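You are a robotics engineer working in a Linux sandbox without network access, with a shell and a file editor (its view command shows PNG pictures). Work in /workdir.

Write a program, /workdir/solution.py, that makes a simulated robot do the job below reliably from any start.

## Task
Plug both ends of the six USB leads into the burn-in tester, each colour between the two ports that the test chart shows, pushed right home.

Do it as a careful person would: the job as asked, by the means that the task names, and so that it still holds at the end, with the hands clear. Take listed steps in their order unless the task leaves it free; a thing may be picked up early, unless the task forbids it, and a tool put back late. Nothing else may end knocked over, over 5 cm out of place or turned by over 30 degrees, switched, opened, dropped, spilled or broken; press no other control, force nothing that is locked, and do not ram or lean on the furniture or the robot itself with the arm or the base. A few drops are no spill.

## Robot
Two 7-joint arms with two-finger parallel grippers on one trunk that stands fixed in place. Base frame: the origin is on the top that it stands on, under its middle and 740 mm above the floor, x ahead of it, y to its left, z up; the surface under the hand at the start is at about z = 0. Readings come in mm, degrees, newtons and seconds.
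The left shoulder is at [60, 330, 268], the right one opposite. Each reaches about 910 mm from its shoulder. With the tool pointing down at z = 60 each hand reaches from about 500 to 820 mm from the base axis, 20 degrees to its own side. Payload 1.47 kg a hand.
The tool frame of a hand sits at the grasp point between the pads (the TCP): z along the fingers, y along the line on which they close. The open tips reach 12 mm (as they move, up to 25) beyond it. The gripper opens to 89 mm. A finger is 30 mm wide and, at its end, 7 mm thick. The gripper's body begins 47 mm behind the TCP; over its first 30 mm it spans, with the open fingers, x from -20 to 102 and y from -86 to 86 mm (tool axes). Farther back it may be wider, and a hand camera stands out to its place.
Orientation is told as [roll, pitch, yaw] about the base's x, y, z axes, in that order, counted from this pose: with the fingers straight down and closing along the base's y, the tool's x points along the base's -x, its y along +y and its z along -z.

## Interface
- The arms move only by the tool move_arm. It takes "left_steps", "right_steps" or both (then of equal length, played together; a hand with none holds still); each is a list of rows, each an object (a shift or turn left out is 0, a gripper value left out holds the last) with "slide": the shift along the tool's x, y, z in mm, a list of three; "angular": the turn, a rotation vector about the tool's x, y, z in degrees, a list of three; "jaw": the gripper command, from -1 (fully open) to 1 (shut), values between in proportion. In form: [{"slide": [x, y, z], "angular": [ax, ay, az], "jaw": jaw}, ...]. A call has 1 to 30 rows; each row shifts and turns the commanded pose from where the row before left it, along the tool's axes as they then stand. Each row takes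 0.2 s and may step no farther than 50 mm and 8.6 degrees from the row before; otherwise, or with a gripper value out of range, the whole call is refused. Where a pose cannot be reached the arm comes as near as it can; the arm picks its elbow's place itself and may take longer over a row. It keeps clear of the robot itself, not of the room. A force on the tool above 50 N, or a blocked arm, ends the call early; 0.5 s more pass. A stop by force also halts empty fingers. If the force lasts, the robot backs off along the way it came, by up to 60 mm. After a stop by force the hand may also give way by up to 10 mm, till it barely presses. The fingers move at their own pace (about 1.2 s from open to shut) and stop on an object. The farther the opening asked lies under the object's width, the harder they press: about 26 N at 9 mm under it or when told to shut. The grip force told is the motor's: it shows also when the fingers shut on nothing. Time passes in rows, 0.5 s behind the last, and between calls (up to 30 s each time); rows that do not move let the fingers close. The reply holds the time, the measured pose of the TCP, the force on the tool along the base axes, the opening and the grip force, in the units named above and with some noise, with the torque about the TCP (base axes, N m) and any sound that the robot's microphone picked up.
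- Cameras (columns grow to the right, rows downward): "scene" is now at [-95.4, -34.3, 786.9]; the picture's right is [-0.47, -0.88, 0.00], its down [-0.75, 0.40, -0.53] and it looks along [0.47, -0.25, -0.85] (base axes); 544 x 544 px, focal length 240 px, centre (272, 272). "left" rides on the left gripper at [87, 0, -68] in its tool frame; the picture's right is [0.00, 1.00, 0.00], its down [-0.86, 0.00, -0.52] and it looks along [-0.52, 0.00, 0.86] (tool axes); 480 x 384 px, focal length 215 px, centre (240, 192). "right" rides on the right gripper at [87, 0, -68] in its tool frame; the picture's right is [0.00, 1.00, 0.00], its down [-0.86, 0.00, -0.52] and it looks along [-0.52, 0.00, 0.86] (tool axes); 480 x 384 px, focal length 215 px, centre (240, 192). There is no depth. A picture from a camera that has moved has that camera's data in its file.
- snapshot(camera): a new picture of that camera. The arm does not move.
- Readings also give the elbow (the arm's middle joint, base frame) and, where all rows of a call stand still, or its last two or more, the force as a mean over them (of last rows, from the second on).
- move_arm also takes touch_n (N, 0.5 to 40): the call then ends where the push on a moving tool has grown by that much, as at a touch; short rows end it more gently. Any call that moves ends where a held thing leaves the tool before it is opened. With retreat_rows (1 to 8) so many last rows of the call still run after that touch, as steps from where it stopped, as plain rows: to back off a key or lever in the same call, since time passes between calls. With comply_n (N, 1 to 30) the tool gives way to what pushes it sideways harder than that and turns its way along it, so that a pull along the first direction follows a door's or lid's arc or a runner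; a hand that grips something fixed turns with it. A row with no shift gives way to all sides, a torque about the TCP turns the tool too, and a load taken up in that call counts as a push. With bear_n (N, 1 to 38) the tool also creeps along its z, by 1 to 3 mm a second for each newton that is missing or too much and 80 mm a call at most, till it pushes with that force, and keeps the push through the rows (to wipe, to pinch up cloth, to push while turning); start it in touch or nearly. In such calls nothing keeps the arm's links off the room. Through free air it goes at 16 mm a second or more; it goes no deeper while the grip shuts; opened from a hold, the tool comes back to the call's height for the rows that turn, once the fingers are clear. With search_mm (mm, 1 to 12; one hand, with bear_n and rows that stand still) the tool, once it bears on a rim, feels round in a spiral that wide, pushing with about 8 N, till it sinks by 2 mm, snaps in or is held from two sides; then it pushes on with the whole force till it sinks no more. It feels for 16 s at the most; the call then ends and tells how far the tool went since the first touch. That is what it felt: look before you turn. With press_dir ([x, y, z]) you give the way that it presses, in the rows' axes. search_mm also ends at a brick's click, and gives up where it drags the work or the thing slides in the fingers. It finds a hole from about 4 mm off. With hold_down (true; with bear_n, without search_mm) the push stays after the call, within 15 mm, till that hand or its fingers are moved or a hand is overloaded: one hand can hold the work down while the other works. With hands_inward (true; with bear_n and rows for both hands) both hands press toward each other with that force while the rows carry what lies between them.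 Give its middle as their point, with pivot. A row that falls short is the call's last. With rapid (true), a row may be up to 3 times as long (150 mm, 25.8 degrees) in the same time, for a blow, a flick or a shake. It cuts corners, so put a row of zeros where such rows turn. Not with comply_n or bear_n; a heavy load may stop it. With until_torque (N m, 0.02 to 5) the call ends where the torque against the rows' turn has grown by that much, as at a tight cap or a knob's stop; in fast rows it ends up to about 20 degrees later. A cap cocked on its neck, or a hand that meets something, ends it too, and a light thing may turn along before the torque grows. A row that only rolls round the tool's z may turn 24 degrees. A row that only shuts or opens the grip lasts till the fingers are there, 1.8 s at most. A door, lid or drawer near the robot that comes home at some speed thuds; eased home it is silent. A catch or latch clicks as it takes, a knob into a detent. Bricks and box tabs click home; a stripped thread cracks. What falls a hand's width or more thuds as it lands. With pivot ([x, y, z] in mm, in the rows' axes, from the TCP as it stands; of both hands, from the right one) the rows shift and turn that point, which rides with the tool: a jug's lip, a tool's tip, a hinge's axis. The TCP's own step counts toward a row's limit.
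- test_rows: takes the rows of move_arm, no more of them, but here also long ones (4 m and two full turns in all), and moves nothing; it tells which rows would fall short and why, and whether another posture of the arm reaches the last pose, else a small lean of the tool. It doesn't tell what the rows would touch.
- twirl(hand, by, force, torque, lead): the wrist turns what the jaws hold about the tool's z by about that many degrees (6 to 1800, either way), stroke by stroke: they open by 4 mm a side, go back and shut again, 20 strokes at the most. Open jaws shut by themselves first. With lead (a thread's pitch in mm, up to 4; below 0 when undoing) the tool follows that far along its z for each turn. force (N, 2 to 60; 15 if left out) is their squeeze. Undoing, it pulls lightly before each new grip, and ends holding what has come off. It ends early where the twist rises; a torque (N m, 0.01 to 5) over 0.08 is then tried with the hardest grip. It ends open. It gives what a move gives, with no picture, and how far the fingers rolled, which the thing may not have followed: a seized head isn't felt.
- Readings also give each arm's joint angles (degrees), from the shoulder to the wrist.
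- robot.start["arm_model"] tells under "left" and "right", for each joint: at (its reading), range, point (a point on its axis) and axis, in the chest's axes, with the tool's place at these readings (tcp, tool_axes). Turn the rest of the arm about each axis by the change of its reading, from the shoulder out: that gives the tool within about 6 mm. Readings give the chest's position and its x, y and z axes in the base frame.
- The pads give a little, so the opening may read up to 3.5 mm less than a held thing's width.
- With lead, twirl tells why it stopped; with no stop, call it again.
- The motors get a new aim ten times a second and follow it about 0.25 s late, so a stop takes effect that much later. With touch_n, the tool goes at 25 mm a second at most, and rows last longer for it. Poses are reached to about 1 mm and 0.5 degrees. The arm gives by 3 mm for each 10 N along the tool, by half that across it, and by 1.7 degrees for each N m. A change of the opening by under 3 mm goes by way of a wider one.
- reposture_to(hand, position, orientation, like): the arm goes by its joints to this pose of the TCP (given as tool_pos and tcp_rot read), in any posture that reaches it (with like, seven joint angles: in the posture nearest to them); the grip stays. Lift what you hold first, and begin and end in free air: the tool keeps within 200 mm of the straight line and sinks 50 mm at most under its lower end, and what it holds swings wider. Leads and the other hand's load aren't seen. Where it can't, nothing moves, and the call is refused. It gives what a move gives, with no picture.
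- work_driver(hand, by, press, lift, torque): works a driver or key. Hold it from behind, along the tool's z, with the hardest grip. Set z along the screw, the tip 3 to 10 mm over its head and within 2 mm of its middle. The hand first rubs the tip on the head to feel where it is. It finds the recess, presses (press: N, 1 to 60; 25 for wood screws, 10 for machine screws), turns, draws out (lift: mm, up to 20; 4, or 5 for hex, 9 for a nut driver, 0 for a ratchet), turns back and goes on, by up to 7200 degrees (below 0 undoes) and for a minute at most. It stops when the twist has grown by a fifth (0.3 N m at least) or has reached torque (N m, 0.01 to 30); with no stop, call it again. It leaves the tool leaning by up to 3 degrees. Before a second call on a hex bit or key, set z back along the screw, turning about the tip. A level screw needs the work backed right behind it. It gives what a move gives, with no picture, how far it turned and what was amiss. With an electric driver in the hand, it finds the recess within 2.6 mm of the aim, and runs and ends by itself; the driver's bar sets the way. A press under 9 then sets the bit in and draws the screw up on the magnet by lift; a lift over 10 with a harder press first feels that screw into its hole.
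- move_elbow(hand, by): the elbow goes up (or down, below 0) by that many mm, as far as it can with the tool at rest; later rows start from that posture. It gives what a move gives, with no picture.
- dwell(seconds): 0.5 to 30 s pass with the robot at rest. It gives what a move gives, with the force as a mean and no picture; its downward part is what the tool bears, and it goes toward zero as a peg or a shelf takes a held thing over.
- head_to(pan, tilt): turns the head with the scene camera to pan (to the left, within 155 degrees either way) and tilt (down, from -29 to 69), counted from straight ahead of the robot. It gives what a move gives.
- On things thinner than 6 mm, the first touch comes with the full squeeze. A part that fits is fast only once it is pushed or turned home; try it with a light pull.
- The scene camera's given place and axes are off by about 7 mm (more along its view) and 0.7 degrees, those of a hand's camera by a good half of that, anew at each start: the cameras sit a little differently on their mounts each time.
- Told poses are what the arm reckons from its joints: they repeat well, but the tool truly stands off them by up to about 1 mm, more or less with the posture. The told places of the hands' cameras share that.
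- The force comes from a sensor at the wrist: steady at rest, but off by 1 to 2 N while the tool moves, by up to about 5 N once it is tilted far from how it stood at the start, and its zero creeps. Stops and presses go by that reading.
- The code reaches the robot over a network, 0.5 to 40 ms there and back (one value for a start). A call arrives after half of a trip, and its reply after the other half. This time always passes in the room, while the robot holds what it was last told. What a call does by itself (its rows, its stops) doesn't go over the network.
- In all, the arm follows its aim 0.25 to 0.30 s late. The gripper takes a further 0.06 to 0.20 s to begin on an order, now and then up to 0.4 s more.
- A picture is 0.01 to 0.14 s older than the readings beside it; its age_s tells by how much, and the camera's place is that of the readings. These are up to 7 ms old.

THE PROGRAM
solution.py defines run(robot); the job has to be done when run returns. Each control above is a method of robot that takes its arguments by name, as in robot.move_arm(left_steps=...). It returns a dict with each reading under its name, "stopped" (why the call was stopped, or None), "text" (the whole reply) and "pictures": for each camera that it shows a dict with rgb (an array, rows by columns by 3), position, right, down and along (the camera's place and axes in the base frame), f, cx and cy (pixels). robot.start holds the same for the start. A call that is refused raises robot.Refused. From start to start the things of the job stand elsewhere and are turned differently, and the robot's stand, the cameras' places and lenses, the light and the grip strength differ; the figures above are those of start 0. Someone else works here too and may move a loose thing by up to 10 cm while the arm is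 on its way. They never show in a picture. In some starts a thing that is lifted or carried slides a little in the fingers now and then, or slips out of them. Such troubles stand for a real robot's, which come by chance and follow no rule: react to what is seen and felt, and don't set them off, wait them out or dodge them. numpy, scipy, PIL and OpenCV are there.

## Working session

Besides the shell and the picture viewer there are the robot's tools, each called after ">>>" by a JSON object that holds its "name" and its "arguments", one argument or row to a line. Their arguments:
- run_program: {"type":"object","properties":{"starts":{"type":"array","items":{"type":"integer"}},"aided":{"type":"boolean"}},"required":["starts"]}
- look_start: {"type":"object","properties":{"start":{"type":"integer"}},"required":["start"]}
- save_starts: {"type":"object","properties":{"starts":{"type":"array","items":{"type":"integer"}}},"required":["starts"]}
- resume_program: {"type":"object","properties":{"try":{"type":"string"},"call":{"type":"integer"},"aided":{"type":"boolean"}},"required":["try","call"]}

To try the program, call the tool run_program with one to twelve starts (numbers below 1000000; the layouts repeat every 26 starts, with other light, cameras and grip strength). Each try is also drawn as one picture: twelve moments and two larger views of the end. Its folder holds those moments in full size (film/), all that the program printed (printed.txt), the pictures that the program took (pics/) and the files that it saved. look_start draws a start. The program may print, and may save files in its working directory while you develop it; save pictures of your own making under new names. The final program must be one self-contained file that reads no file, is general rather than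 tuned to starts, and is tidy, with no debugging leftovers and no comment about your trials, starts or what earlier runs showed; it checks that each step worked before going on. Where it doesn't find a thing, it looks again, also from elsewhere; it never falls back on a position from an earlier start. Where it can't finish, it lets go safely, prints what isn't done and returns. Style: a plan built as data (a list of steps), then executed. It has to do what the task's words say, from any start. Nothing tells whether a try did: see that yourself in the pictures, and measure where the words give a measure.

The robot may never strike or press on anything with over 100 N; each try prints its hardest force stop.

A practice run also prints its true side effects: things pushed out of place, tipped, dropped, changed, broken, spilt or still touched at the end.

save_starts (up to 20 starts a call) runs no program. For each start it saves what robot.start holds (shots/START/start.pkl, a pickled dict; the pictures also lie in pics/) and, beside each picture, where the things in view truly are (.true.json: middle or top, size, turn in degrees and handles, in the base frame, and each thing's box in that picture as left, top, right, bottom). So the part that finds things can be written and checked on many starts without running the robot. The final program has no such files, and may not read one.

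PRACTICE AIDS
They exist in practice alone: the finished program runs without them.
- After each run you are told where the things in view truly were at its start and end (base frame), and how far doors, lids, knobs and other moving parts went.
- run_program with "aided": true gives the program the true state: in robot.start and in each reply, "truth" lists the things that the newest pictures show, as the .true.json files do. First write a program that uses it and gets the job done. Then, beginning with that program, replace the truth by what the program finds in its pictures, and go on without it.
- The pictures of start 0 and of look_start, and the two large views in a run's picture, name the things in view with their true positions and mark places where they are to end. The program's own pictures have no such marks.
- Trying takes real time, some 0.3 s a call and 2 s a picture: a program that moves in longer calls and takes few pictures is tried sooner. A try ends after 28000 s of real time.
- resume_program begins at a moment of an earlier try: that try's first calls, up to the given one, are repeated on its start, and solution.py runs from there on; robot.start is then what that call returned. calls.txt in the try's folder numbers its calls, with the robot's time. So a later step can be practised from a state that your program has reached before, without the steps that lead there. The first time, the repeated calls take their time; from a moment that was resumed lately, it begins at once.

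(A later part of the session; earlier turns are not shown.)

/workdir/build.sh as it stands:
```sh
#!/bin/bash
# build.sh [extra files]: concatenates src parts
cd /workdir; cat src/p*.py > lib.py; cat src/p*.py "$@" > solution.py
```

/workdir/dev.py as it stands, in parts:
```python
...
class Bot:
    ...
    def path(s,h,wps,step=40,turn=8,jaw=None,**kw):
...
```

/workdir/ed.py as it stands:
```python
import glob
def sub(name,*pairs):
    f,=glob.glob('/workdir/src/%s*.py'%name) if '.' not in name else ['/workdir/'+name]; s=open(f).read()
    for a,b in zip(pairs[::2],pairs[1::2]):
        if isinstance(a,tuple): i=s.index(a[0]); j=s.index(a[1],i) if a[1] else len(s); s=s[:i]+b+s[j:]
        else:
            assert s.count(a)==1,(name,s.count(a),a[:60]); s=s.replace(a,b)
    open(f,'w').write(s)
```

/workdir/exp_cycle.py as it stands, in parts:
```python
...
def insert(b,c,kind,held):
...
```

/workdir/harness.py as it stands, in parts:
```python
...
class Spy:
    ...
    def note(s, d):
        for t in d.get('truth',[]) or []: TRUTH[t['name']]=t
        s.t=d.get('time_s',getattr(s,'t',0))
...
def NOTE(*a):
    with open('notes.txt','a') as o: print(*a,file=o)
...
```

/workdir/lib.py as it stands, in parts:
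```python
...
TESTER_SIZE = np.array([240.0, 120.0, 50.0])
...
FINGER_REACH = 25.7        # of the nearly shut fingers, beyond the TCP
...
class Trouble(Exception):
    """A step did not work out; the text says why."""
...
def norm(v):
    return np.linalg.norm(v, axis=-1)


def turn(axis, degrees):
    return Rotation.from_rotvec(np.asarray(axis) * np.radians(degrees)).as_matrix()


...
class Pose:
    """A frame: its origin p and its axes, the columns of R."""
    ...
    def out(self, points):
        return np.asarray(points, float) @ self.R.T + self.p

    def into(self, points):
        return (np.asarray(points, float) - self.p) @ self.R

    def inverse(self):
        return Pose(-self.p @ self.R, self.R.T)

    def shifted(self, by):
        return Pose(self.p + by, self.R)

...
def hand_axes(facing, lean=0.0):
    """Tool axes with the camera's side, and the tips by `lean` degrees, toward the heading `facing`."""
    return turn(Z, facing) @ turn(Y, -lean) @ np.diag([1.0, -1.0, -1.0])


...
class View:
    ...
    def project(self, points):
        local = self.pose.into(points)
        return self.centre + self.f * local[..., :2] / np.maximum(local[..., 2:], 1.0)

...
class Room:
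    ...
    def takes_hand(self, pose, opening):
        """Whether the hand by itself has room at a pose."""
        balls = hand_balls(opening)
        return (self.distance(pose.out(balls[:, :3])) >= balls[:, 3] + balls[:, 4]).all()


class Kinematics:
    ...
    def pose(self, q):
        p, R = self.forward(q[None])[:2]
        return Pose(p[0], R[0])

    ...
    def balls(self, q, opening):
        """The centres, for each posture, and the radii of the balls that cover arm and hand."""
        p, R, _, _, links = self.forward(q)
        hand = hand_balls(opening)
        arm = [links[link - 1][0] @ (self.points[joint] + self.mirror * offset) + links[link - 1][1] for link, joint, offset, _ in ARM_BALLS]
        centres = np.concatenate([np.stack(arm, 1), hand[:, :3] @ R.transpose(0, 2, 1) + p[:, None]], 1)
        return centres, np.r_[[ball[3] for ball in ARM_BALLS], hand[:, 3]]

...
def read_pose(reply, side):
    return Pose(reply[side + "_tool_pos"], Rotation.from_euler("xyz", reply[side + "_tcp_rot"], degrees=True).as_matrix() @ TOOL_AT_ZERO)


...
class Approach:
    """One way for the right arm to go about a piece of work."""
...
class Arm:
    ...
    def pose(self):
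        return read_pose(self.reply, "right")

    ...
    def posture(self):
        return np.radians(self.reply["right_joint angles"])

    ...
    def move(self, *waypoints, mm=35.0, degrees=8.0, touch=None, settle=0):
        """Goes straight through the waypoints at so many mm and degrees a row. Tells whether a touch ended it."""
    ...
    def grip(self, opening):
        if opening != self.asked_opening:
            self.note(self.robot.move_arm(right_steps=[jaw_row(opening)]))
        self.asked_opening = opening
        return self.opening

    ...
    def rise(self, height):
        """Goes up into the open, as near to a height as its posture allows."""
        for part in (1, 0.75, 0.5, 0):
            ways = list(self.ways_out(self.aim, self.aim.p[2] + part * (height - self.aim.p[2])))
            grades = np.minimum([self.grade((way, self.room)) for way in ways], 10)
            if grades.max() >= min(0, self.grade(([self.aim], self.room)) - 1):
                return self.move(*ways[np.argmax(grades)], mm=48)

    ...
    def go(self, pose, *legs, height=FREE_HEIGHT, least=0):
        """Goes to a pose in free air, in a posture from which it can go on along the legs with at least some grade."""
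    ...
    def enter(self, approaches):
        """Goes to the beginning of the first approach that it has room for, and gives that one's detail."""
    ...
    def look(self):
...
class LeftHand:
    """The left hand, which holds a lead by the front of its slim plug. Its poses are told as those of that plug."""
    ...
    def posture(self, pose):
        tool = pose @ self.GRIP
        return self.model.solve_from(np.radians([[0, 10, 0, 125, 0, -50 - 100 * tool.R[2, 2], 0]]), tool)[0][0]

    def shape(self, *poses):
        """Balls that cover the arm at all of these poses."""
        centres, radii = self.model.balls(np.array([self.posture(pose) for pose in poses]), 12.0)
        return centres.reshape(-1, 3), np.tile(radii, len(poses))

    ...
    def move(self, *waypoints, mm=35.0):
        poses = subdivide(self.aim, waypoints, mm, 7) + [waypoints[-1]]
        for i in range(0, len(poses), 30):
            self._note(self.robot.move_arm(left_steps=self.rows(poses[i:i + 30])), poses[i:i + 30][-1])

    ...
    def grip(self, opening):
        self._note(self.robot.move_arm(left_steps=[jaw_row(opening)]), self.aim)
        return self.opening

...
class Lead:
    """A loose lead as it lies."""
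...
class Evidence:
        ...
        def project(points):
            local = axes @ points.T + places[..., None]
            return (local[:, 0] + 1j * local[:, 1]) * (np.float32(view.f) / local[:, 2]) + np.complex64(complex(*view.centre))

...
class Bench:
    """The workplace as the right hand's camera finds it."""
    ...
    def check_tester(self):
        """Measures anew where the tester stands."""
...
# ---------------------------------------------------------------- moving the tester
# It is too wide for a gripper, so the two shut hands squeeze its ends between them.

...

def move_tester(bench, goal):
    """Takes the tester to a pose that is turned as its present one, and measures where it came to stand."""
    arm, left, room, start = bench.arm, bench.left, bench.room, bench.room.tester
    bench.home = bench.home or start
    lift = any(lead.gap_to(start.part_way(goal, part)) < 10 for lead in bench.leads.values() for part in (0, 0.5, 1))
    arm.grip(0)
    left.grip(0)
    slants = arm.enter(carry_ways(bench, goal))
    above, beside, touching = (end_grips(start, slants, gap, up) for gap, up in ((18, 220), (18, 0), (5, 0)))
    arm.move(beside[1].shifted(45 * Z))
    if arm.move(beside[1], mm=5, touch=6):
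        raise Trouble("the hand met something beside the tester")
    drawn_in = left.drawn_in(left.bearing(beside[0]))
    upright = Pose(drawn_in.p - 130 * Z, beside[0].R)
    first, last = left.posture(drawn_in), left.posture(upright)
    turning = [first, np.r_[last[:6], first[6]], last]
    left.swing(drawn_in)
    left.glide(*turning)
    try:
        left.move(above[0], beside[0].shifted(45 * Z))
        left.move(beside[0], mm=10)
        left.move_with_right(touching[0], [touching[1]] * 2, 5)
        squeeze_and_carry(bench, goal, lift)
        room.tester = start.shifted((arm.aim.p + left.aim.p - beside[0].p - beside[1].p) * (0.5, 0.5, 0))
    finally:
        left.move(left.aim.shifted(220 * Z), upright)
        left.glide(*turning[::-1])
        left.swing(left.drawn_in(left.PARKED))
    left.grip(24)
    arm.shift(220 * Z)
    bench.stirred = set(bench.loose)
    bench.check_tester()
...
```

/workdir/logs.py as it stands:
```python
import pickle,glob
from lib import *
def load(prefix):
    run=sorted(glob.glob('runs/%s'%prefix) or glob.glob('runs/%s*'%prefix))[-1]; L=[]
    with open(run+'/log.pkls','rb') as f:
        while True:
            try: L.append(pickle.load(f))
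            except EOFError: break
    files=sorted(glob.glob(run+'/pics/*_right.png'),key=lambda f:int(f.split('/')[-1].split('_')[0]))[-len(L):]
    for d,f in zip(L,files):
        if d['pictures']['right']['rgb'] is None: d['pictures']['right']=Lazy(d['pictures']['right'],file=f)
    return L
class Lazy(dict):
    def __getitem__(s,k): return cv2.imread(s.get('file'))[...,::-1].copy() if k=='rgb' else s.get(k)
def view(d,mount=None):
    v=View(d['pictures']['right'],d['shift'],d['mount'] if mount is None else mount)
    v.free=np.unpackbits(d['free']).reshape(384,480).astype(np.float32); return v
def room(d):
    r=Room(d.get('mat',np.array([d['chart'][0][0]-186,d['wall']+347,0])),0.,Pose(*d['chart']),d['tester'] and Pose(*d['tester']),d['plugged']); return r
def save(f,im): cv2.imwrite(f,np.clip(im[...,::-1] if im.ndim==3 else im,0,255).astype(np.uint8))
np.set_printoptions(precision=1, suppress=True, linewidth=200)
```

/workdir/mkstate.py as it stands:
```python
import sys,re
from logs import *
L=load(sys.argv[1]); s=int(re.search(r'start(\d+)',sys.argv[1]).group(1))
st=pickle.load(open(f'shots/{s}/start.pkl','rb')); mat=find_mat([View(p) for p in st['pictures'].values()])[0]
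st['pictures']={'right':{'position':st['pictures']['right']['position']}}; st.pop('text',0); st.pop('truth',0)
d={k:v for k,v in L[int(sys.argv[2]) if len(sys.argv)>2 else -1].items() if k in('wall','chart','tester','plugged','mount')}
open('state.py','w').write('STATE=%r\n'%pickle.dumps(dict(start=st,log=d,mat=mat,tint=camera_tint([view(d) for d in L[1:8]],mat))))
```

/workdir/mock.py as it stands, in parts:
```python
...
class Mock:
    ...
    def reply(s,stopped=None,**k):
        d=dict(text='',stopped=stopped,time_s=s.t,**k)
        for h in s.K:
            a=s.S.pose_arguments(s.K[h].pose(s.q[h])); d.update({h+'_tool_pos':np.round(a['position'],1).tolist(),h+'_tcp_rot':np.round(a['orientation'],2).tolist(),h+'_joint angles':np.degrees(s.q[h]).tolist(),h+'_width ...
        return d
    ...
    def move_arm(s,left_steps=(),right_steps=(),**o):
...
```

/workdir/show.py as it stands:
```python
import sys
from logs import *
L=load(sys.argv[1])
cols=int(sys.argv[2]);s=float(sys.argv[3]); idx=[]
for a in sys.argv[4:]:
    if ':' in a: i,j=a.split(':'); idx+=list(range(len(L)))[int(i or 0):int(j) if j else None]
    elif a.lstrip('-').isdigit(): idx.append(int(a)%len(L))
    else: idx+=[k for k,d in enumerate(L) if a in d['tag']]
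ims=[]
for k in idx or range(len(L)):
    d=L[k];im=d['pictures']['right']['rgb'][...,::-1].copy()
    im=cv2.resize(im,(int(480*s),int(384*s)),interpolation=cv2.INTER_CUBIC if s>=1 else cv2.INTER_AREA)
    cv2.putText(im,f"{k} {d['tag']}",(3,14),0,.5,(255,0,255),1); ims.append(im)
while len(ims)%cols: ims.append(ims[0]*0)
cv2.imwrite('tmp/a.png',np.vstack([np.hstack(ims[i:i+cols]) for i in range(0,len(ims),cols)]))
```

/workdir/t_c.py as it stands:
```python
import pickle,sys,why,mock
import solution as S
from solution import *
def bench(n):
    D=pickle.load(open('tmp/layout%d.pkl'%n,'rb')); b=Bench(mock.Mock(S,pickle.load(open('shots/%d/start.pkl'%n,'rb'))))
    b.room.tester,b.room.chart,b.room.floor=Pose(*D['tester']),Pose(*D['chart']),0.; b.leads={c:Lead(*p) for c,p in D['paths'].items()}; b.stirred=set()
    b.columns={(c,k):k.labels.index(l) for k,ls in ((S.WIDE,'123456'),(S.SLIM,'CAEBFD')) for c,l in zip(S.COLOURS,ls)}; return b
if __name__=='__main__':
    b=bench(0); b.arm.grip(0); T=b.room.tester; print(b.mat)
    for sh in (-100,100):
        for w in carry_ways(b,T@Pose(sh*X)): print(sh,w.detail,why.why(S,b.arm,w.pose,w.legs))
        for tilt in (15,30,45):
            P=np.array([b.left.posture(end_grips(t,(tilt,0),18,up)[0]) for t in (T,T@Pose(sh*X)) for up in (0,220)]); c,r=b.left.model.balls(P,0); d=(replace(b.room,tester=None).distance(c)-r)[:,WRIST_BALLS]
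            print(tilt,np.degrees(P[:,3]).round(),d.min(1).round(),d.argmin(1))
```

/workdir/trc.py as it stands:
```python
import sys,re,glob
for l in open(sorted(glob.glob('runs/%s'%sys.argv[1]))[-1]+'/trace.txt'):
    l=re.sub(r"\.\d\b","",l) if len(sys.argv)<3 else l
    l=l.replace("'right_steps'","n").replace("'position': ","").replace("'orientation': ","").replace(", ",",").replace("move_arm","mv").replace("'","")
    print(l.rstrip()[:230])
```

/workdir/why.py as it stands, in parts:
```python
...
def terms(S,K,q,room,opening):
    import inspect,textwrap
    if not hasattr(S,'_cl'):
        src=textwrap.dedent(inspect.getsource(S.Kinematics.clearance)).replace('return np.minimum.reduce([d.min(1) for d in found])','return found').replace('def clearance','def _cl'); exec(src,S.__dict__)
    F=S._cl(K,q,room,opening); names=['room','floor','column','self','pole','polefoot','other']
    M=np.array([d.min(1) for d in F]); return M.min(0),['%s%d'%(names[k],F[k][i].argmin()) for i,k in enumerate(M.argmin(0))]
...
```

>>> {"name": "run_program", "arguments": {
  "starts": [0,3,7,6],
  "aided": true
}}

```text
start 0: the program ran to its end; ended at 694 s after 411 calls; force stops 1, the hardest at 60 N; side effects: none; picture: runs/029_start0/film.png
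truly, at the start (base frame, mm): red usb lead middle [333.0, -276.0, 2.0]; red wide plug middle [476.0, -279.0, 4.0], turned -91.0 degrees; red slim plug middle [194.0, -273.0, 4.0], turned -91.0 degrees; yellow usb lead middle [441.0, -594.0, 2.0]; yellow wide plug middle [577.0, -555.0, 4.0], turned -74.0 degrees; yellow slim plug middle [307.0, -633.0, 4.0], turned -74.0 degrees; green usb lead middle [303.0, -37.0, 2.0]; green wide plug middle [431.0, -99.0, 4.0], turned -116.0 degrees; green slim plug middle [177.0, 23.0, 4.0], turned -116.0 degrees; blue usb lead middle [309.0, -528.0, 2.0]; blue wide plug middle [443.0, -478.0, 4.0], turned -70.0 degrees; white usb lead middle [319.0, -139.0, 2.0]; white wide plug middle [460.0, -161.0, 4.0], turned -99.0 degrees; white slim plug middle [182.0, -117.0, 4.0], turned -99.0 degrees; black usb lead middle [308.0, -385.0, 2.0]; black wide plug middle [443.0, -339.0, 5.0], turned -71.0 degrees
truly, at the end (base frame, mm): red usb lead middle [320.0, -210.0, 2.0]; red wide plug middle [447.0, -225.0, 4.0], turned -129.0 degrees; red slim plug middle [198.0, -270.0, 4.0], turned -58.0 degrees; yellow usb lead middle [339.0, -116.0, 137.0]; yellow wide plug middle [354.0, -137.0, 58.0], turned -98.0 degrees; green usb lead middle [331.0, -215.0, 132.0]; green wide plug middle [348.0, -175.0, 58.0], turned -99.0 degrees; green slim plug middle [287.0, -242.0, 59.0], turned -98.0 degrees; blue usb lead middle [341.0, -166.0, 130.0]; blue wide plug middle [341.0, -212.0, 58.0], turned -99.0 degrees; white usb lead middle [313.0, -260.0, 137.0]; white wide plug middle [335.0, -250.0, 59.0], turned -99.0 degrees; white slim plug middle [281.0, -280.0, 60.0], turned -98.0 degrees; black usb lead middle [309.0, -382.0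, 2.0]; black wide plug middle [445.0, -339.0, 4.0], turned -75.0 degrees; black slim plug middle [178.0, -430.0, 4.0], turned -70.0 degrees
  STOP 621 move_arm stopped in row 28 (right hand): the force on the tool passed its limit at 60 N (the readings are from after the stop); the commanded pose is now the m [290.6, -319.1, 67.2] [54, -52, -63, 170, -58, 59, 52] [-0.5, -1.9, 1.1]
TROUBLE 411 black lead: pick it up the arm fell short of its way (out of reach)

start 3: the program ran to its end; ended at 169 s after 103 calls; force stops 0; side effects: lt white c is still touched; picture: runs/029_start3/film.png
truly, at the start (base frame, mm): red usb lead middle [374.0, -229.0, 2.0]; red wide plug middle [509.0, -271.0, 5.0], turned -105.0 degrees; red slim plug middle [241.0, -194.0, 4.0], turned -98.0 degrees; yellow usb lead middle [330.0, -510.0, 2.0]; yellow wide plug middle [457.0, -574.0, 4.0], turned -117.0 degrees; yellow slim plug middle [206.0, -447.0, 4.0], turned -117.0 degrees; green usb lead middle [263.0, -88.0, 2.0]; green wide plug middle [405.0, -100.0, 4.0], turned -95.0 degrees; green slim plug middle [124.0, -76.0, 4.0], turned -95.0 degrees; blue usb lead middle [511.0, -613.0, 2.0]; blue wide plug middle [653.0, -605.0, 4.0], turned -87.0 degrees; blue slim plug middle [371.0, -620.0, 4.0], turned -87.0 degrees; white usb lead middle [301.0, -225.0, 4.0]; white wide plug middle [443.0, -216.0, 4.0], turned -85.0 degrees; white slim plug middle [162.0, -231.0, 4.0], turned -88.0 degrees; black usb lead middle [388.0, -490.0, 3.0]
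truly, at the end (base frame, mm): red usb lead middle [374.0, -229.0, 2.0]; red wide plug middle [509.0, -271.0, 5.0], turned -105.0 degrees; red slim plug middle [240.0, -194.0, 4.0], turned -98.0 degrees; yellow usb lead middle [330.0, -510.0, 2.0]; yellow wide plug middle [457.0, -574.0, 4.0], turned -117.0 degrees; yellow slim plug middle [206.0, -447.0, 4.0], turned -117.0 degrees; green usb lead middle [263.0, -88.0, 2.0]; green wide plug middle [405.0, -100.0, 4.0], turned -95.0 degrees; green slim plug middle [124.0, -76.0, 4.0], turned -95.0 degrees; blue usb lead middle [511.0, -613.0, 2.0]; blue slim plug middle [371.0, -620.0, 4.0], turned -87.0 degrees; white usb lead middle [447.0, -398.0, 371.0]; white wide plug middle [449.0, -392.0, 230.0], turned -14.0 degrees; black usb lead middle [388.0, -490.0, 3.0]; black wide plug middle [530.0, -481.0, 4.0], turned -87.0 degrees; black slim plug middle [249.0, -498.0, 4.0], turned -88.0 degrees
TROUBLE 101 white lead: take the hanging wide plug the arm fell short of its way (out of reach)

start 7: the program ran to its end; ended at 987 s after 619 calls; force stops 0; side effects: none; picture: runs/029_start7/film.png
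truly, at the start (base frame, mm): red usb lead middle [326.0, -18.0, 2.0]; red wide plug middle [467.0, -5.0, 4.0], turned -88.0 degrees; red slim plug middle [186.0, -27.0, 4.0], turned -88.0 degrees; yellow usb lead middle [337.0, -379.0, 4.0]; yellow wide plug middle [476.0, -407.0, 4.0], turned -100.0 degrees; yellow slim plug middle [200.0, -364.0, 4.0], turned -90.0 degrees; green usb lead middle [256.0, 25.0, 2.0]; green wide plug middle [392.0, 65.0, 4.0], turned -73.0 degrees; green slim plug middle [122.0, -16.0, 4.0], turned -73.0 degrees; blue usb lead middle [449.0, -468.0, 2.0]; blue wide plug middle [591.0, -463.0, 4.0], turned -88.0 degrees; blue slim plug middle [310.0, -472.0, 4.0], turned -88.0 degrees; white usb lead middle [369.0, -24.0, 3.0]; white wide plug middle [506.0, -57.0, 4.0], turned -97.0 degrees; white slim plug middle [237.0, 19.0, 6.0], turned -109.0 degrees; black usb lead middle [391.0, -381.0, 2.0]
truly, at the end (base frame, mm): red usb lead middle [420.0, -169.0, 130.0]; red wide plug middle [435.0, -126.0, 57.0], turned -99.0 degrees; red slim plug middle [374.0, -192.0, 58.0], turned -100.0 degrees; yellow usb lead middle [420.0, -145.0, 134.0]; yellow wide plug middle [428.0, -163.0, 57.0], turned -100.0 degrees; yellow slim plug middle [387.0, -117.0, 58.0], turned -101.0 degrees; green usb lead middle [405.0, -240.0, 131.0]; green wide plug middle [422.0, -201.0, 57.0], turned -100.0 degrees; green slim plug middle [361.0, -268.0, 58.0], turned -98.0 degrees; blue usb lead middle [415.0, -194.0, 129.0]; blue wide plug middle [415.0, -238.0, 57.0], turned -101.0 degrees; blue slim plug middle [380.0, -155.0, 58.0], turned -102.0 degrees; white usb lead middle [395.0, -294.0, 134.0]; white wide plug middle [409.0, -276.0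, 57.0], turned -100.0 degrees; white slim plug middle [354.0, -305.0, 58.0], turned -99.0 degrees; black usb lead middle [399.0, -250.0, 80.0]

start 6: the program ran to its end; ended at 313 s after 199 calls; force stops 0; side effects: lt black c is still touched; picture: runs/029_start6/film.png
truly, at the start (base frame, mm): red usb lead middle [308.0, -240.0, 2.0]; red wide plug middle [450.0, -248.0, 4.0], turned -93.0 degrees; red slim plug middle [168.0, -234.0, 4.0], turned -93.0 degrees; yellow usb lead middle [265.0, -567.0, 2.0]; yellow wide plug middle [407.0, -579.0, 4.0], turned -95.0 degrees; yellow slim plug middle [126.0, -556.0, 4.0], turned -95.0 degrees; green usb lead middle [209.0, -134.0, 2.0]; green wide plug middle [350.0, -153.0, 4.0], turned -98.0 degrees; green slim plug middle [71.0, -115.0, 4.0], turned -98.0 degrees; blue usb lead middle [233.0, -689.0, 2.0]; blue wide plug middle [375.0, -675.0, 4.0], turned -84.0 degrees; blue slim plug middle [94.0, -703.0, 4.0], turned -84.0 degrees; white usb lead middle [398.0, -180.0, 2.0]; white wide plug middle [540.0, -171.0, 4.0], turned -86.0 degrees; white slim plug middle [259.0, -189.0, 4.0], turned -87.0 degrees; black usb lead middle [296.0, -524.0, 2.0]
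truly, at the end (base frame, mm): red usb lead middle [321.0, -328.0, 118.0]; red wide plug middle [315.0, -275.0, 57.0], turned -88.0 degrees; red slim plug middle [269.0, -352.0, 58.0], turned -88.0 degrees; yellow usb lead middle [265.0, -567.0, 2.0]; yellow wide plug middle [407.0, -579.0, 4.0], turned -95.0 degrees; yellow slim plug middle [126.0, -556.0, 4.0], turned -95.0 degrees; green usb lead middle [209.0, -134.0, 2.0]; green wide plug middle [350.0, -153.0, 4.0], turned -98.0 degrees; green slim plug middle [71.0, -115.0, 4.0], turned -98.0 degrees; blue usb lead middle [233.0, -689.0, 2.0]; blue wide plug middle [375.0, -675.0, 4.0], turned -84.0 degrees; blue slim plug middle [94.0, -703.0, 4.0], turned -84.0 degrees; white usb lead middle [398.0, -180.0, 2.0]; white wide plug middle [540.0, -171.0, 4.0], turned -86.0 degrees; white slim plug middle [259.0, -189.0, 4.0], turned -87.0 degrees; black usb lead middle [344.0, -437.0, 374.0]
TROUBLE 195 black lead: take the hanging wide plug the arm fell short of its way (out of reach)
```

```bash
cd /workdir; for s in 7 0; do echo == $s; grep -v lying runs/029_start$s/notes.txt | tr -s ' ' | tr '\n' ';' | cut -c1-2200; echo; done; python trc.py 029_start3 | tail -7 | cut -d: -f2- | cut -c28-; python trc.py 029_start6 | tail -4 | cut -d: -f2- | cut -c28-; python trc.py 029_start0 | tail -4| cut -d: -f2-
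```

```text
== 7
yellow drag 0.4 [ 260. -369. 27.] [ 0. 0.1 -1. ] [60. 0. 0.] -> [ 264. -365. 4.] call 60;yellow hang 0.46 [-1.8 1.2 -1.2] t2 [ 1. -8. -9.] 36;yellow held [-1.4 -0.1 -0.4] t2;yellow wide 3.4 11.5 ['snap'] [0.4 0.6];yellow held [-0.1 0.3 0.2] t2;yellow slim 0.7 6.8 ['snap'] [-1.4 -1.7];black drag 2.7 [ 294. -416. 26.] [ 0. 0. -1.] [20. 20. 0.] -> [ 283. -406. 4.] call 189;black hang 0.57 [-1.7 1.2 1.3] t2 [-2. 7. 0.] 30;black held None;black wide 0.5 11.6 ['snap'] [ 0. -1.9];black held None;black slim 1.7 7.6 ['snap'] [-1.4 -1.2];blue hang 0.5 [-1.4 1.5 -0.3] t2 [ -1. -10. 0.] 17;blue held [-2.3 0.3 -0.4] t0;blue wide 3.7 12.3 ['snap'] [0.1 0.5];blue held [ 1. 0.7 -0.9] t1;blue slim -1.6 6.0 ['snap'] [-1.5 -1.8];green hang 0.54 [-1.4 1.1 -1.1] t2 [-1. -9. 6.] 16;green held [-1.4 0.7 -0.3] t1;green wide 3.5 12.3 ['snap'] [0.5 0.6];green held [2.2 0.9 0.5] t1;green slim -1.3 5.2 ['snap'] [-0.9 -2.4];white hang 0.36 [-1.4 1.2 -0.6] t2 [ -2. -10. 7.] 18;white held [-1.1 -0.4 -0.3] t1;white wide 0.7 11.5 ['snap'] [0.2 1.1];white held [ 0.8 -0.6 1.2] t1;white slim -0.8 5.3 ['snap'] [-0.5 -1.3];red hang 0.57 [-1.7 1.4 0.1] t1 [-1. -5. 3.] 5;red held [-2.1 -0.3 -0.6] t1;red wide 3.0 12.6 ['snap'] [0.6 0.9];red held [ 1.7 0.6 -0.1] t1;red slim -1.2 5.8 ['snap'] [-1.8 -1.2];

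== 0
blue hang 0.53 [-2. 0.8 -1.1] t1 [-4. -9. 5.] 17;blue held [-1.6 -0.6 -1.5] t1;blue wide 3.6 12.3 ['snap'] [-0.2 1. ];blue held [ 0.2 0.4 -0.3] t1;blue slim -0.2 5.9 ['snap'] [-0.2 -8.1];white hang 0.39 [-1.5 0.3 -0.6] t2 [-1. -7. 5.] 16;white held [-1.5 -0.5 -0.6] t2;white wide 1.2 11.9 ['snap'] [ 4.2 -4.2];white held [ 1.1 0. -0.8] t0;white slim -1.7 5.5 ['snap'] [-3.6 -5.9];green hang 0.55 [-2. 0.3 -1. ] t2 [ 2. -7. 1.] 12;green held [-2.2 -1.1 -0.9] t1;green wide 3.1 13.2 ['snap'] [-1. -3.6];green held [ 0.9 1.1 -0.8] t1;green slim -1.9 5.3 ['snap'] [-1.5 -7. ];yellow drag 2.9 [ 353. -619. 26.] [ 0. 0. -1.] [ 0. 60. 0.] -> [ 311. -572. 4.] call 253;yellow hang 0.48 [-1.6 1.2 -0.7] t1 [-1. -8. 5.] 19;yellow held [-1.7 -0.4 -0.8] t1;yellow wide 3.5 13.0 ['snap'] [-2.5 -3.7];yellow held [ 1.3 0.3 -0.3] t1;yellow slim -0.4 5.9 ['snap'] [ 3.8 -6.8];carry True [-29.9 134.2 0. ] stopped in row 28 (right hand): the force on the tool passed its limit at 60 N (the readings are from after the stop); the commanded pose is now the measured one call 367;carried [-3.7 14.7 0.1] 3;

 mv {left_steps: 5} -> [461,-338,508] [-0,29,-154] q [-18,-28,4,107,21,78,-40] F [-0,1,0] w 27 L [402,-413,426] [-0,0,1] 6 [66,42,0,77,2,-29,-147]
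 mv {n: 12} -> [461,-313,256] [-0,-30,-139] q [-10,8,23,103,-16,97,-25] F [0,-0.61,0] w 27
 mv {n: 3} -> [461,-313,256] [-0,-30,-139] q [-10,8,23,103,-16,97,-25] F [0.65,-0.35,0.49] w 27
 mv {n: 6} -> [544,-412,256] [-0,-30,-139] q [-16,23,21,84,-25,100,-34] F [0.97,-0.61,0.61] w 27
 mv {n: 4} -> [502,-363,255] [-0,-30,-139] q [-15,15,23,95,-21,98,-29] F [0.34,-0.26,0.19] w 27
 mv {n: 5} -> [460,-338,253] [0,-31,-100] q [-13,-6,27,121,-26,79,-58] F [0,0,0] w 27
 mv {n: 6} -> [456,-362,255] [0,-31,-100] q [-14,-8,25,123,-26,77,-61] F [0,0,0] w 27
 mv {n: 3} -> [370,-359,256] [0,-30,-147] q [5,-10,0,122,-13,94,-25] F [0.86,-0.01,0.28] w 27
 mv {n: 6} -> [440,-468,256] [0,-30,-147] q [-2,4,-7,108,-19,92,-38] F [1.05,-0.63,0.26] w 27
 mv {n: 4} -> [405,-414,255] [0,-30,-147] q [1,-3,-3,116,-17,93,-31] F [0.56,0.02,0] w 27
 mv {n: 8} -> [357,-386,256] [-0,-31,-100] q [10,-27,1,141,-29,81,-60] F [0,-0,-0] w 27
 pick it up reposture_to {[490,-458,266],[-26,16,115],like: [74,-27,-72,115,140,-45,-101]} -> [490,-458,266] [-26,16,115] q [76,-30,-72,116,136,-47,-97] F [0,0,-0] w 22   {stops so far: 1,the hardest at 60 N}
 pick it up reposture_to {[369,-343,280],[-0,-15,140],like: [107,-29,-92,104,163,-84,-121]} -> [369,-342,280] [-0,-14,141] q [107,-33,-88,105,160,-85,-117] F [0,0,-0] w 22   {stops so far: 1,the hardest at 60 N}
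 pick it up mv {n: 10} -> [182,-336,109] [-0,-15,141] q [66,-38,-62,159,153,-55,-110] F [0.56,0,-1.48] w 22   {stops so far: 1,the hardest at 60 N}
 pick it up mv {n: 11} -> [164,-388,110] [0,-15,83] q [26,-44,-56,163,154,-52,-87] F [0,0,-0] w 22   {stops so far: 1,the hardest at 60 N}
```

```bash
cd /workdir; python show.py 029_start7 3 1 -3: 
```

```text
(no output)
```

View /workdir/tmp/a.png

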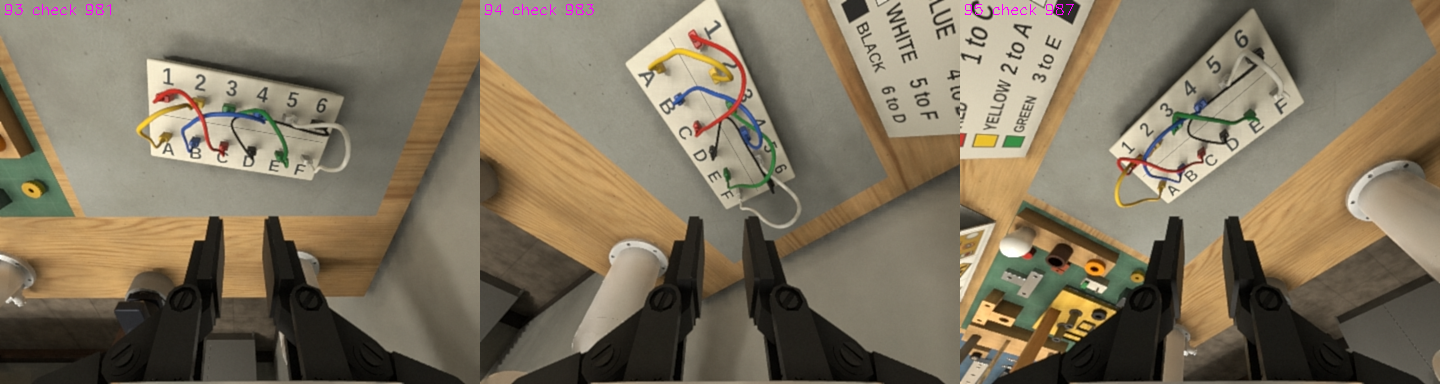

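```bash
cd /workdir; cat > crop.py <<'E'
import sys
from logs import *
L=load(sys.argv[1]); cols=int(sys.argv[2]); half=float(sys.argv[3]); size=int(sys.argv[4]); ims=[]
at=[float(a) for a in sys.argv[5].split(',')]
for a in sys.argv[6:]:
  for k in [int(a)%len(L)] if a.lstrip('-').isdigit() else [k for k,d in enumerate(L) if a in d['tag']]:
    d=L[k]; v=view(d); p=Pose(*d['tester']).out(at); r=int(half*v.f/max(v.pose.into(p)[2],60))
    im=cv2.resize(cv2.getRectSubPix(v.rgb,(2*r,2*r),tuple(v.project(p))),(size,size),interpolation=cv2.INTER_CUBIC).clip(0,255).astype(np.uint8)
    cv2.putText(im,f"{k} {d['tag'][:4]} {d['tag'][-24:]}",(3,14),0,.45,(255,0,255),1); ims.append(im)
while len(ims)%cols: ims.append(ims[0]*0)
save('tmp/a.png',np.vstack([np.hstack(ims[i:i+cols]) for i in range(0,len(ims),cols)]))
E
python crop.py 029_start7 4 95 360 50,0,30 "black lead: push the slim" "blue lead: push" "green lead: push the wide" "white lead: push the wide" 93 94 95; python - <<'E'
from logs import *
for d in load('029_start7'):
    g=[(t['name'][6:10],t['centre'],t.get('tilt')) for t in d['truth'] or [] if t['name'].startswith('black')]
    if g and ('push' in d['tag'] or 'check' in d['tag']): print(d['tag'][:5],d['tag'][-18:],*g)
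E
```

```text
yello wide plug home 220 ('usb ', [391.0, -381.0, 2.0], None) ('wide', [529.0, -346.0, 4.0], 90)
yello slim plug home 251 ('usb ', [391.0, -381.0, 2.0], None) ('wide', [529.0, -346.0, 4.0], 90)
black wide plug home 411 ('usb ', [404.0, -288.0, 202.0], None)
black slim plug home 450 ('usb ', [412.0, -259.0, 121.0], None) ('wide', [402.0, -313.0, 57.0], 0)
blue  wide plug home 531 ('usb ', [400.0, -250.0, 85.0], None) ('wide', [402.0, -313.0, 57.0], 0)
blue  slim plug home 562 ('usb ', [400.0, -253.0, 83.0], None)
green wide plug home 642 ('usb ', [400.0, -253.0, 83.0], None)
green slim plug home 675 ('usb ', [400.0, -253.0, 83.0], None)
white wide plug home 786 ('usb ', [398.0, -250.0, 81.0], None)
white slim plug home 820 ('usb ', [399.0, -250.0, 80.0], None) ('wide', [402.0, -313.0, 57.0], 0)
red l wide plug home 932 ('usb ', [399.0, -250.0, 80.0], None) ('wide', [402.0, -313.0, 57.0], 0)
red l slim plug home 964 ('usb ', [399.0, -250.0, 80.0], None)
check check 981 ('usb ', [399.0, -250.0, 80.0], None)
check check 983 ('usb ', [399.0, -250.0, 80.0], None)
check check 987 ('usb ', [399.0, -250.0, 80.0], None)
```

View /workdir/tmp/a.png

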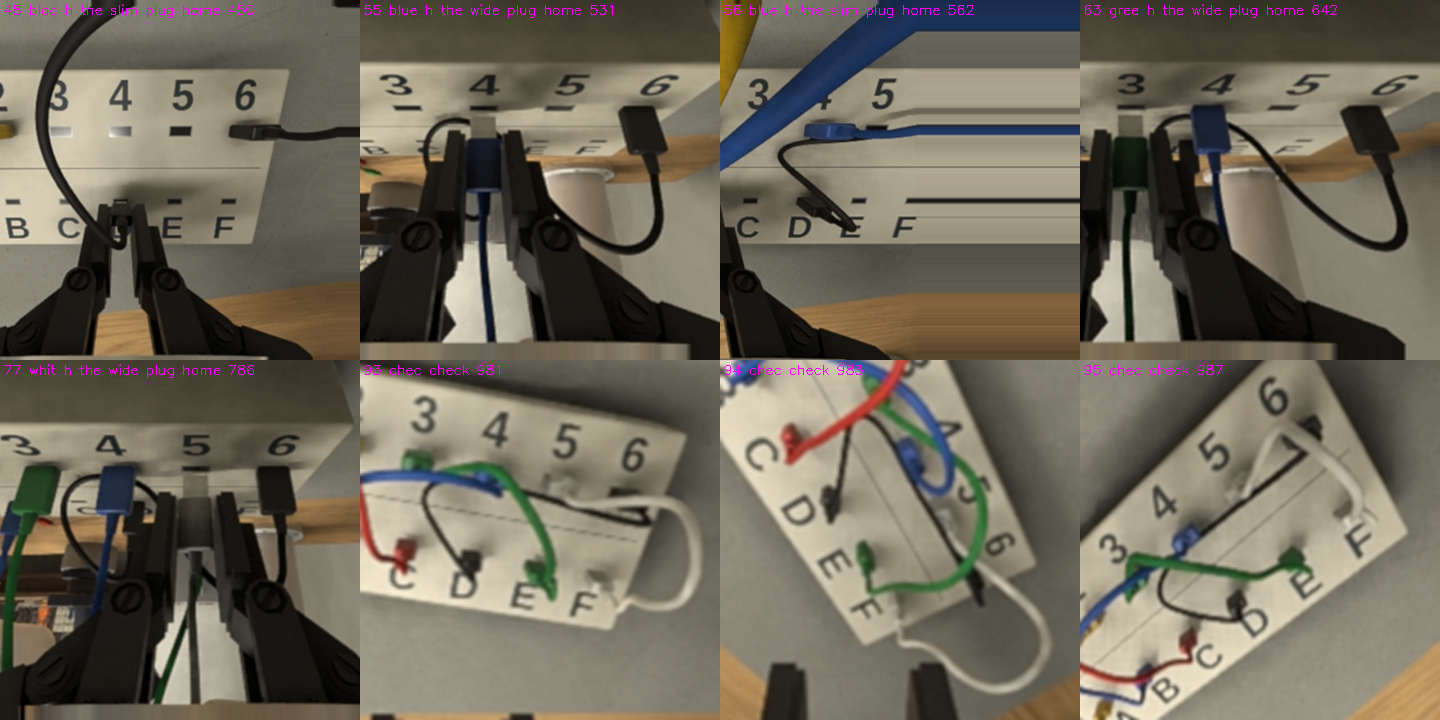

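```bash
cd /workdir; export OMP_NUM_THREADS=1 OPENBLAS_NUM_THREADS=1; python trc.py 029_start0 | grep -B2 -A2 hands_inw | cut -d: -f2- | cut -c32-200; grep hands_inw runs/029_start0/trace.txt | tail -1 | cut -c200-330;  grep hang runs/029_start[36]/notes.txt; cat > tmp/l.py <<'E'
import sys; sys.path.insert(0,'.')
from t_c import *
for n,q,ql,op in ((3,[-14,-8,25,123,-26,77,-61],[66,42,0,77,2,-29,-147],28),(3,[-13,-6,27,121,-26,79,-58],[66,42,0,77,2,-29,-147],28),(6,[10,-27,1,141,-29,81,-60],None,28),(0,[26,-44,-56,163,154,-52,-87],0,22),(0,[66,-38,-62,159,153,-55,-110],0,22),(0,[54, -52, -63, 170, -58, 59, 52],0,0)):
    b=bench(n)
    if ql is None:
        import re; l=[l for l in open('runs/029_start6/trace.txt') if 'left_steps' in l][-1]; ql=eval(re.findall(r'\[[^\]]*\]',l)[-1])
    if ql: c,r=b.left.model.balls(np.radians([ql]),8); b.room.other_arm=(c[0],r)
    print(n,why.terms(S,b.arm.model,np.radians([q]),b.room,op),[round(f.min()) for f in S._cl(b.arm.model,np.radians([q]),b.room,op)],end=' ')
    if ql: a,ra=b.arm.model.balls(np.radians([q]),op); D=cdist(a[0],c[0])-ra[:,None]-r; print(D.min().round(),np.unravel_index(D.argmin(),D.shape))
    print()
E
python tmp/l.py
```

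```text
mv {left_steps: 6} -> [319,-469,51] [0,0,173] q [46,-59,-83,158,-71,64,28] F [0,0,-0] w 0 L [352,-174,56] [-0,-0,0] 0 [49,29,10,113,11,28,42]
mv {left_steps: 4,n: 4} -> [320,-462,51] [0,0,173] q [47,-58,-82,158,-71,64,29] F [-3,-10,-0] w 0 L [351,-187,57] [-0,-0,0] 0 [50,30,9,110,10,29,43]
mv {left_steps: 15,n: 15,bear_n: 29,hands_inward: 1} -> [322,-458,53] [0,-0,173] q [47,-58,-82,158,-70,64,30] F [-8.31,-31.24,-0.05] w 0 L [351,-191,54] [-3,23,7] 0 [51,
mv {left_steps: 4,n: 4,bear_n: 29,hands_inward: 1} -> [321,-455,54] [0,-0,173] q [47,-58,-81,159,-70,64,31] F [-5,-28,-8] w 0 L [354,-188,54] [2,25,-6] 0 [52,32,7,107,8,
mv {left_steps: 30,n: 30,bear_n: 29,hands_inward: 1} -> [290,-319,67] [2,-0,172] q [54,-52,-63,170,-58,59,52] F [-0,-1,1] w 0 L [322,-71,74] [-1,3,5] 0 [42,11,13,135,19,
mv {left_steps: 6,n: 6} -> [288,-339,67] [1,-0,172] q [50,-55,-64,171,-60,61,48] F [0,0,-0] w 0 L [325,-47,74] [-0,-0,0] 0 [40,8,13,139,22,23,27]   {stops so far: 1,the 
mv {left_steps: 12} -> [288,-338,67] [1,-0,172] q [50,-55,-64,171,-60,61,48] F [0,0,-0] w 0 L [284,-52,396] [-0,0,0] 0 [38,-15,14,108,15,77,43]   {stops so far: 1,the ha
0, -58, 59, 52] F [-0.5, -1.9, 1.1] w 0.0 L [322.4, -71.8, 74.8] [-1.8, 3.1, 5.3] 0.0 [42, 11, 13, 135, 19, 24, 32]  stopped in row
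runs/029_start3/notes.txt:white hang 0.41 [-1.4  1.5 -0.1] t1 [ 1. 11. -5.] 39
runs/029_start6/notes.txt:red hang 0.56 [-2.1  0.   0.1] t1 [ 2. -8. -8.] 23
runs/029_start6/notes.txt:black hang 0.42 [-2.9 -1.   0.4] t2 [-2. 16. -8.] 61
3 (array([-2.]), ['other16']) [174, 216, 275, 182, 182, 191, -2] 12.0 (np.int64(16), np.int64(19))

3 (array([3.5]), ['other14']) [173, 216, 279, 184, 183, 190, 3] 17.0 (np.int64(14), np.int64(19))

6 (array([-10.2]), ['other16']) [175, 216, 175, 153, 170, 187, -10] 4.0 (np.int64(16), np.int64(19))

0 (array([4.6]), ['self5']) [96, 122, 6, 5, 172, 193] 
0 (array([22.1]), ['self5']) [63, 123, 32, 22, 209, 229] 
0 (array([-10.8]), ['room39']) [-11, 84, 83, 54, 194, 216] 
```

```bash
cd /workdir; export OMP_NUM_THREADS=1 OPENBLAS_NUM_THREADS=1; python - <<'E'
from ed import sub
sub('p8a',('# It is too wide','def move_tester'),'''# It is too wide for a gripper, so the hands squeeze its ends between them: the right one with the back of a finger,
# the left one with the pad of one finger while the other finger stands above the tester's top.

def left_opening(tilt):
    return 26 / np.sin(np.radians(tilt))


def end_grips(tester, slants, gap, up=0.0):
    """The poses of the left and the right hand beside the tester's ends, at their slants."""
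    (tilt, lean), half = slants, TESTER_SIZE[0] / 2 + gap
    left = tester @ Pose((-half, 0, up - 19), turn(Y, -tilt) @ hand_axes(90)) @ Pose((0, left_opening(tilt) / 2, 1 - FINGER_REACH))
    right = tester @ Pose((half + 3, 0, up - 24 - 0.1 * lean), hand_axes(90, lean)) @ Pose((0, 7, -FINGER_REACH))
    return left @ LeftHand.GRIP.inverse(), right


def carry_ways(bench, goal):
    """The approaches for taking the tester to a pose; the detail is the hands' slants."""
    left, before, after = bench.left, bench.room, replace(bench.room, tester=goal)
    for tilt, lean in product((45, 35, 25), (-15, 0, -30)):
        lefts, rights = zip(*(end_grips(tester, (tilt, lean), 14, up) for tester in (before.tester, goal) for up in (0, 220)))
        bent = min(np.degrees(left.posture(pose)[3]) for pose in lefts) > 62
        if bent and all(replace(before, tester=None).takes_hand(pose @ left.GRIP, left_opening(tilt)) for pose in lefts[::2]):
            yield Approach(rights[1], [([rights[0]], replace(before, other_arm=left.shape(*lefts[:2]))),
                                       ([rights[2]], replace(before, tester=None)),
                                       ([rights[3]], replace(after, other_arm=left.shape(*lefts[2:])))], (tilt, lean))


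class Squeeze:
    """Both hands at the tester's ends. Its arrays have a row for the left hand and one for the right."""

    def __init__(self, bench, newtons):
        self.arm, self.left, self.newtons = bench.arm, bench.left, newtons
        self.start, self.unloaded = self.places, np.array([self.left.force, self.arm.force])
        self.along, self.span = bench.room.tester.R[:, 0], None

    @property
    def places(self):
        return np.array([self.arm.reply[side + "_tool_pos"] for side in ("left", "right")])

    @property
    def rises(self):
        return (self.places - self.start)[:, 2]

    @property
    def loads(self):
        return (self.unloaded - [self.left.force, self.arm.force])[:, 2]

    def _move(self, shifts, rows, **options):
        steps = {side + "_steps": [{"slide": (shift @ read_pose(self.arm.reply, side).R / rows).tolist()}] * rows
                 for side, shift in zip(("left", "right"), shifts)}
        return self.arm.note(self.arm.robot.move_arm(**steps, **options))

    def step(self, shift, rises, rows):
        stopped = self._move(shift + np.outer(rises, Z), rows, bear_n=self.newtons, hands_inward=True)
        span = (self.places[1] - self.places[0]) @ self.along
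        self.span = self.span or span
        NOTE(' ', self.rises.round(), self.loads.round(), (([self.left.force, self.arm.force] - self.unloaded) @ self.along).round(), '%.1f' % (span - self.span), PEEK(self.arm), stopped or '')
        if stopped or span < self.span - 6:
            raise Trouble("the hands lost the tester")

    def lift(self, height):
        for _ in range(9):
            if self.rises.min() > height - 4:
                return
            self.step(0 * X, np.clip(height - self.rises, -5, 5) * (1.5, 0.8), 5)

    def carry(self, shift, height):
        count = 1 + int(norm(shift) / 40)
        for k in range(count):
            rest = ((self.start - self.places).mean(0) + shift * (k + 1) / count) * (1, 1, 0)
            self.step(rest, np.clip(height - self.rises, -5, 5) * (height > 0), 8)

    def set_down(self):
        for _ in range(9):
            if self.loads.max() < 4:
                return
            self.step(0 * X, -np.clip(self.loads, 0, 10) * (0.8, 0.5), 4)

    def let_go(self):
        """Draws the hands apart till neither bears on anything."""
        self._move(np.outer((-0.5 * self.newtons, 0.3 * self.newtons), self.along), 4)
        for _ in range(4):
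            pressing = np.abs(([self.left.force, self.arm.force] - self.unloaded) @ self.along).max() > 3
            self._move(np.outer((-6, 6), self.along), 2)
            if not pressing:
                break
        self.arm.aim, self.left.aim = self.arm.pose, self.left.pose


def squeeze_and_carry(bench, goal, lift):
    """With the hands at the tester's ends: takes it to the goal, just clear of the bench or sliding, and lets go."""
    squeeze, height = Squeeze(bench, SQ[0] if lift else 15), 14.0 * lift
    try:
        squeeze.step(0 * X, (0, 0), 12)
        squeeze.lift(height)
        squeeze.carry(goal.p - bench.room.tester.p, height)
        squeeze.set_down()
    finally:
        squeeze.let_go()
        bench.room.tester = bench.room.tester.shifted((squeeze.places - squeeze.start).mean(0) * (1, 1, 0))


''',('    left.grip(0)\n','    arm.move(beside[1].sh'),'''    slants = arm.enter(carry_ways(bench, goal))
    left.grip(left_opening(slants[0]))
    above, beside, touching = (end_grips(start, slants, gap, up) for gap, up in ((14, 220), (14, 0), (4, 0)))
''',('        room.tester = start.shifted','    finally'),'')
E
cat >> harness.py <<'E'
SQ=[26]; PEEK=lambda arm:''
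E
cat > exp.py <<'E'
def PEEK(arm):
    arm.look(); return TRUTH.pop('burn-in tester',{}).get('foot_top_z')
def run(robot):
    robot=Spy(robot); b=Bench(robot)
    for f in (b.left.get_ready,b.find_tester,b.calibrate):
        TAG[0]=f.__name__; f()
    TAG[0]='tester'; T=b.room.tester; b.leads={'red':Lead(np.linspace(T.p,T.p+1,69),None)}
    for u,n in ((110,26),(-70,24),(0,28)):
        SQ[0]=n; NOTE('carry',u,n)
        try: move_tester(b,Pose(T.out(u*X),b.room.tester.R))
        except Exception as e:
            print(repr(e)[:100]); b.arm.rise(280); b.check_tester()
E
./build.sh harness.py exp.py; python t_mock.py 4 9 0 19
```

```text
4 [cpu 4 t 263 gap 7] tes:CARRY(0,-2) tes:CARRY(0,-2) tes:CARRY(0,-2)
9 [cpu 3 t 257 gap 94] tes:CARRY(0,-2) tes:CARRY(0,-2) tes:CARRY(0,-2)
0 [cpu 2 t 224 gap 99] tes:CARRY(0,-2) tes:CARRY(0,-2) tes:CARRY(0,-2)
19 [cpu 2 t 249 gap 93] tes:CARRY(0,-2) tes:CARRY(0,-2) tes:CARRY(0,-2)
```

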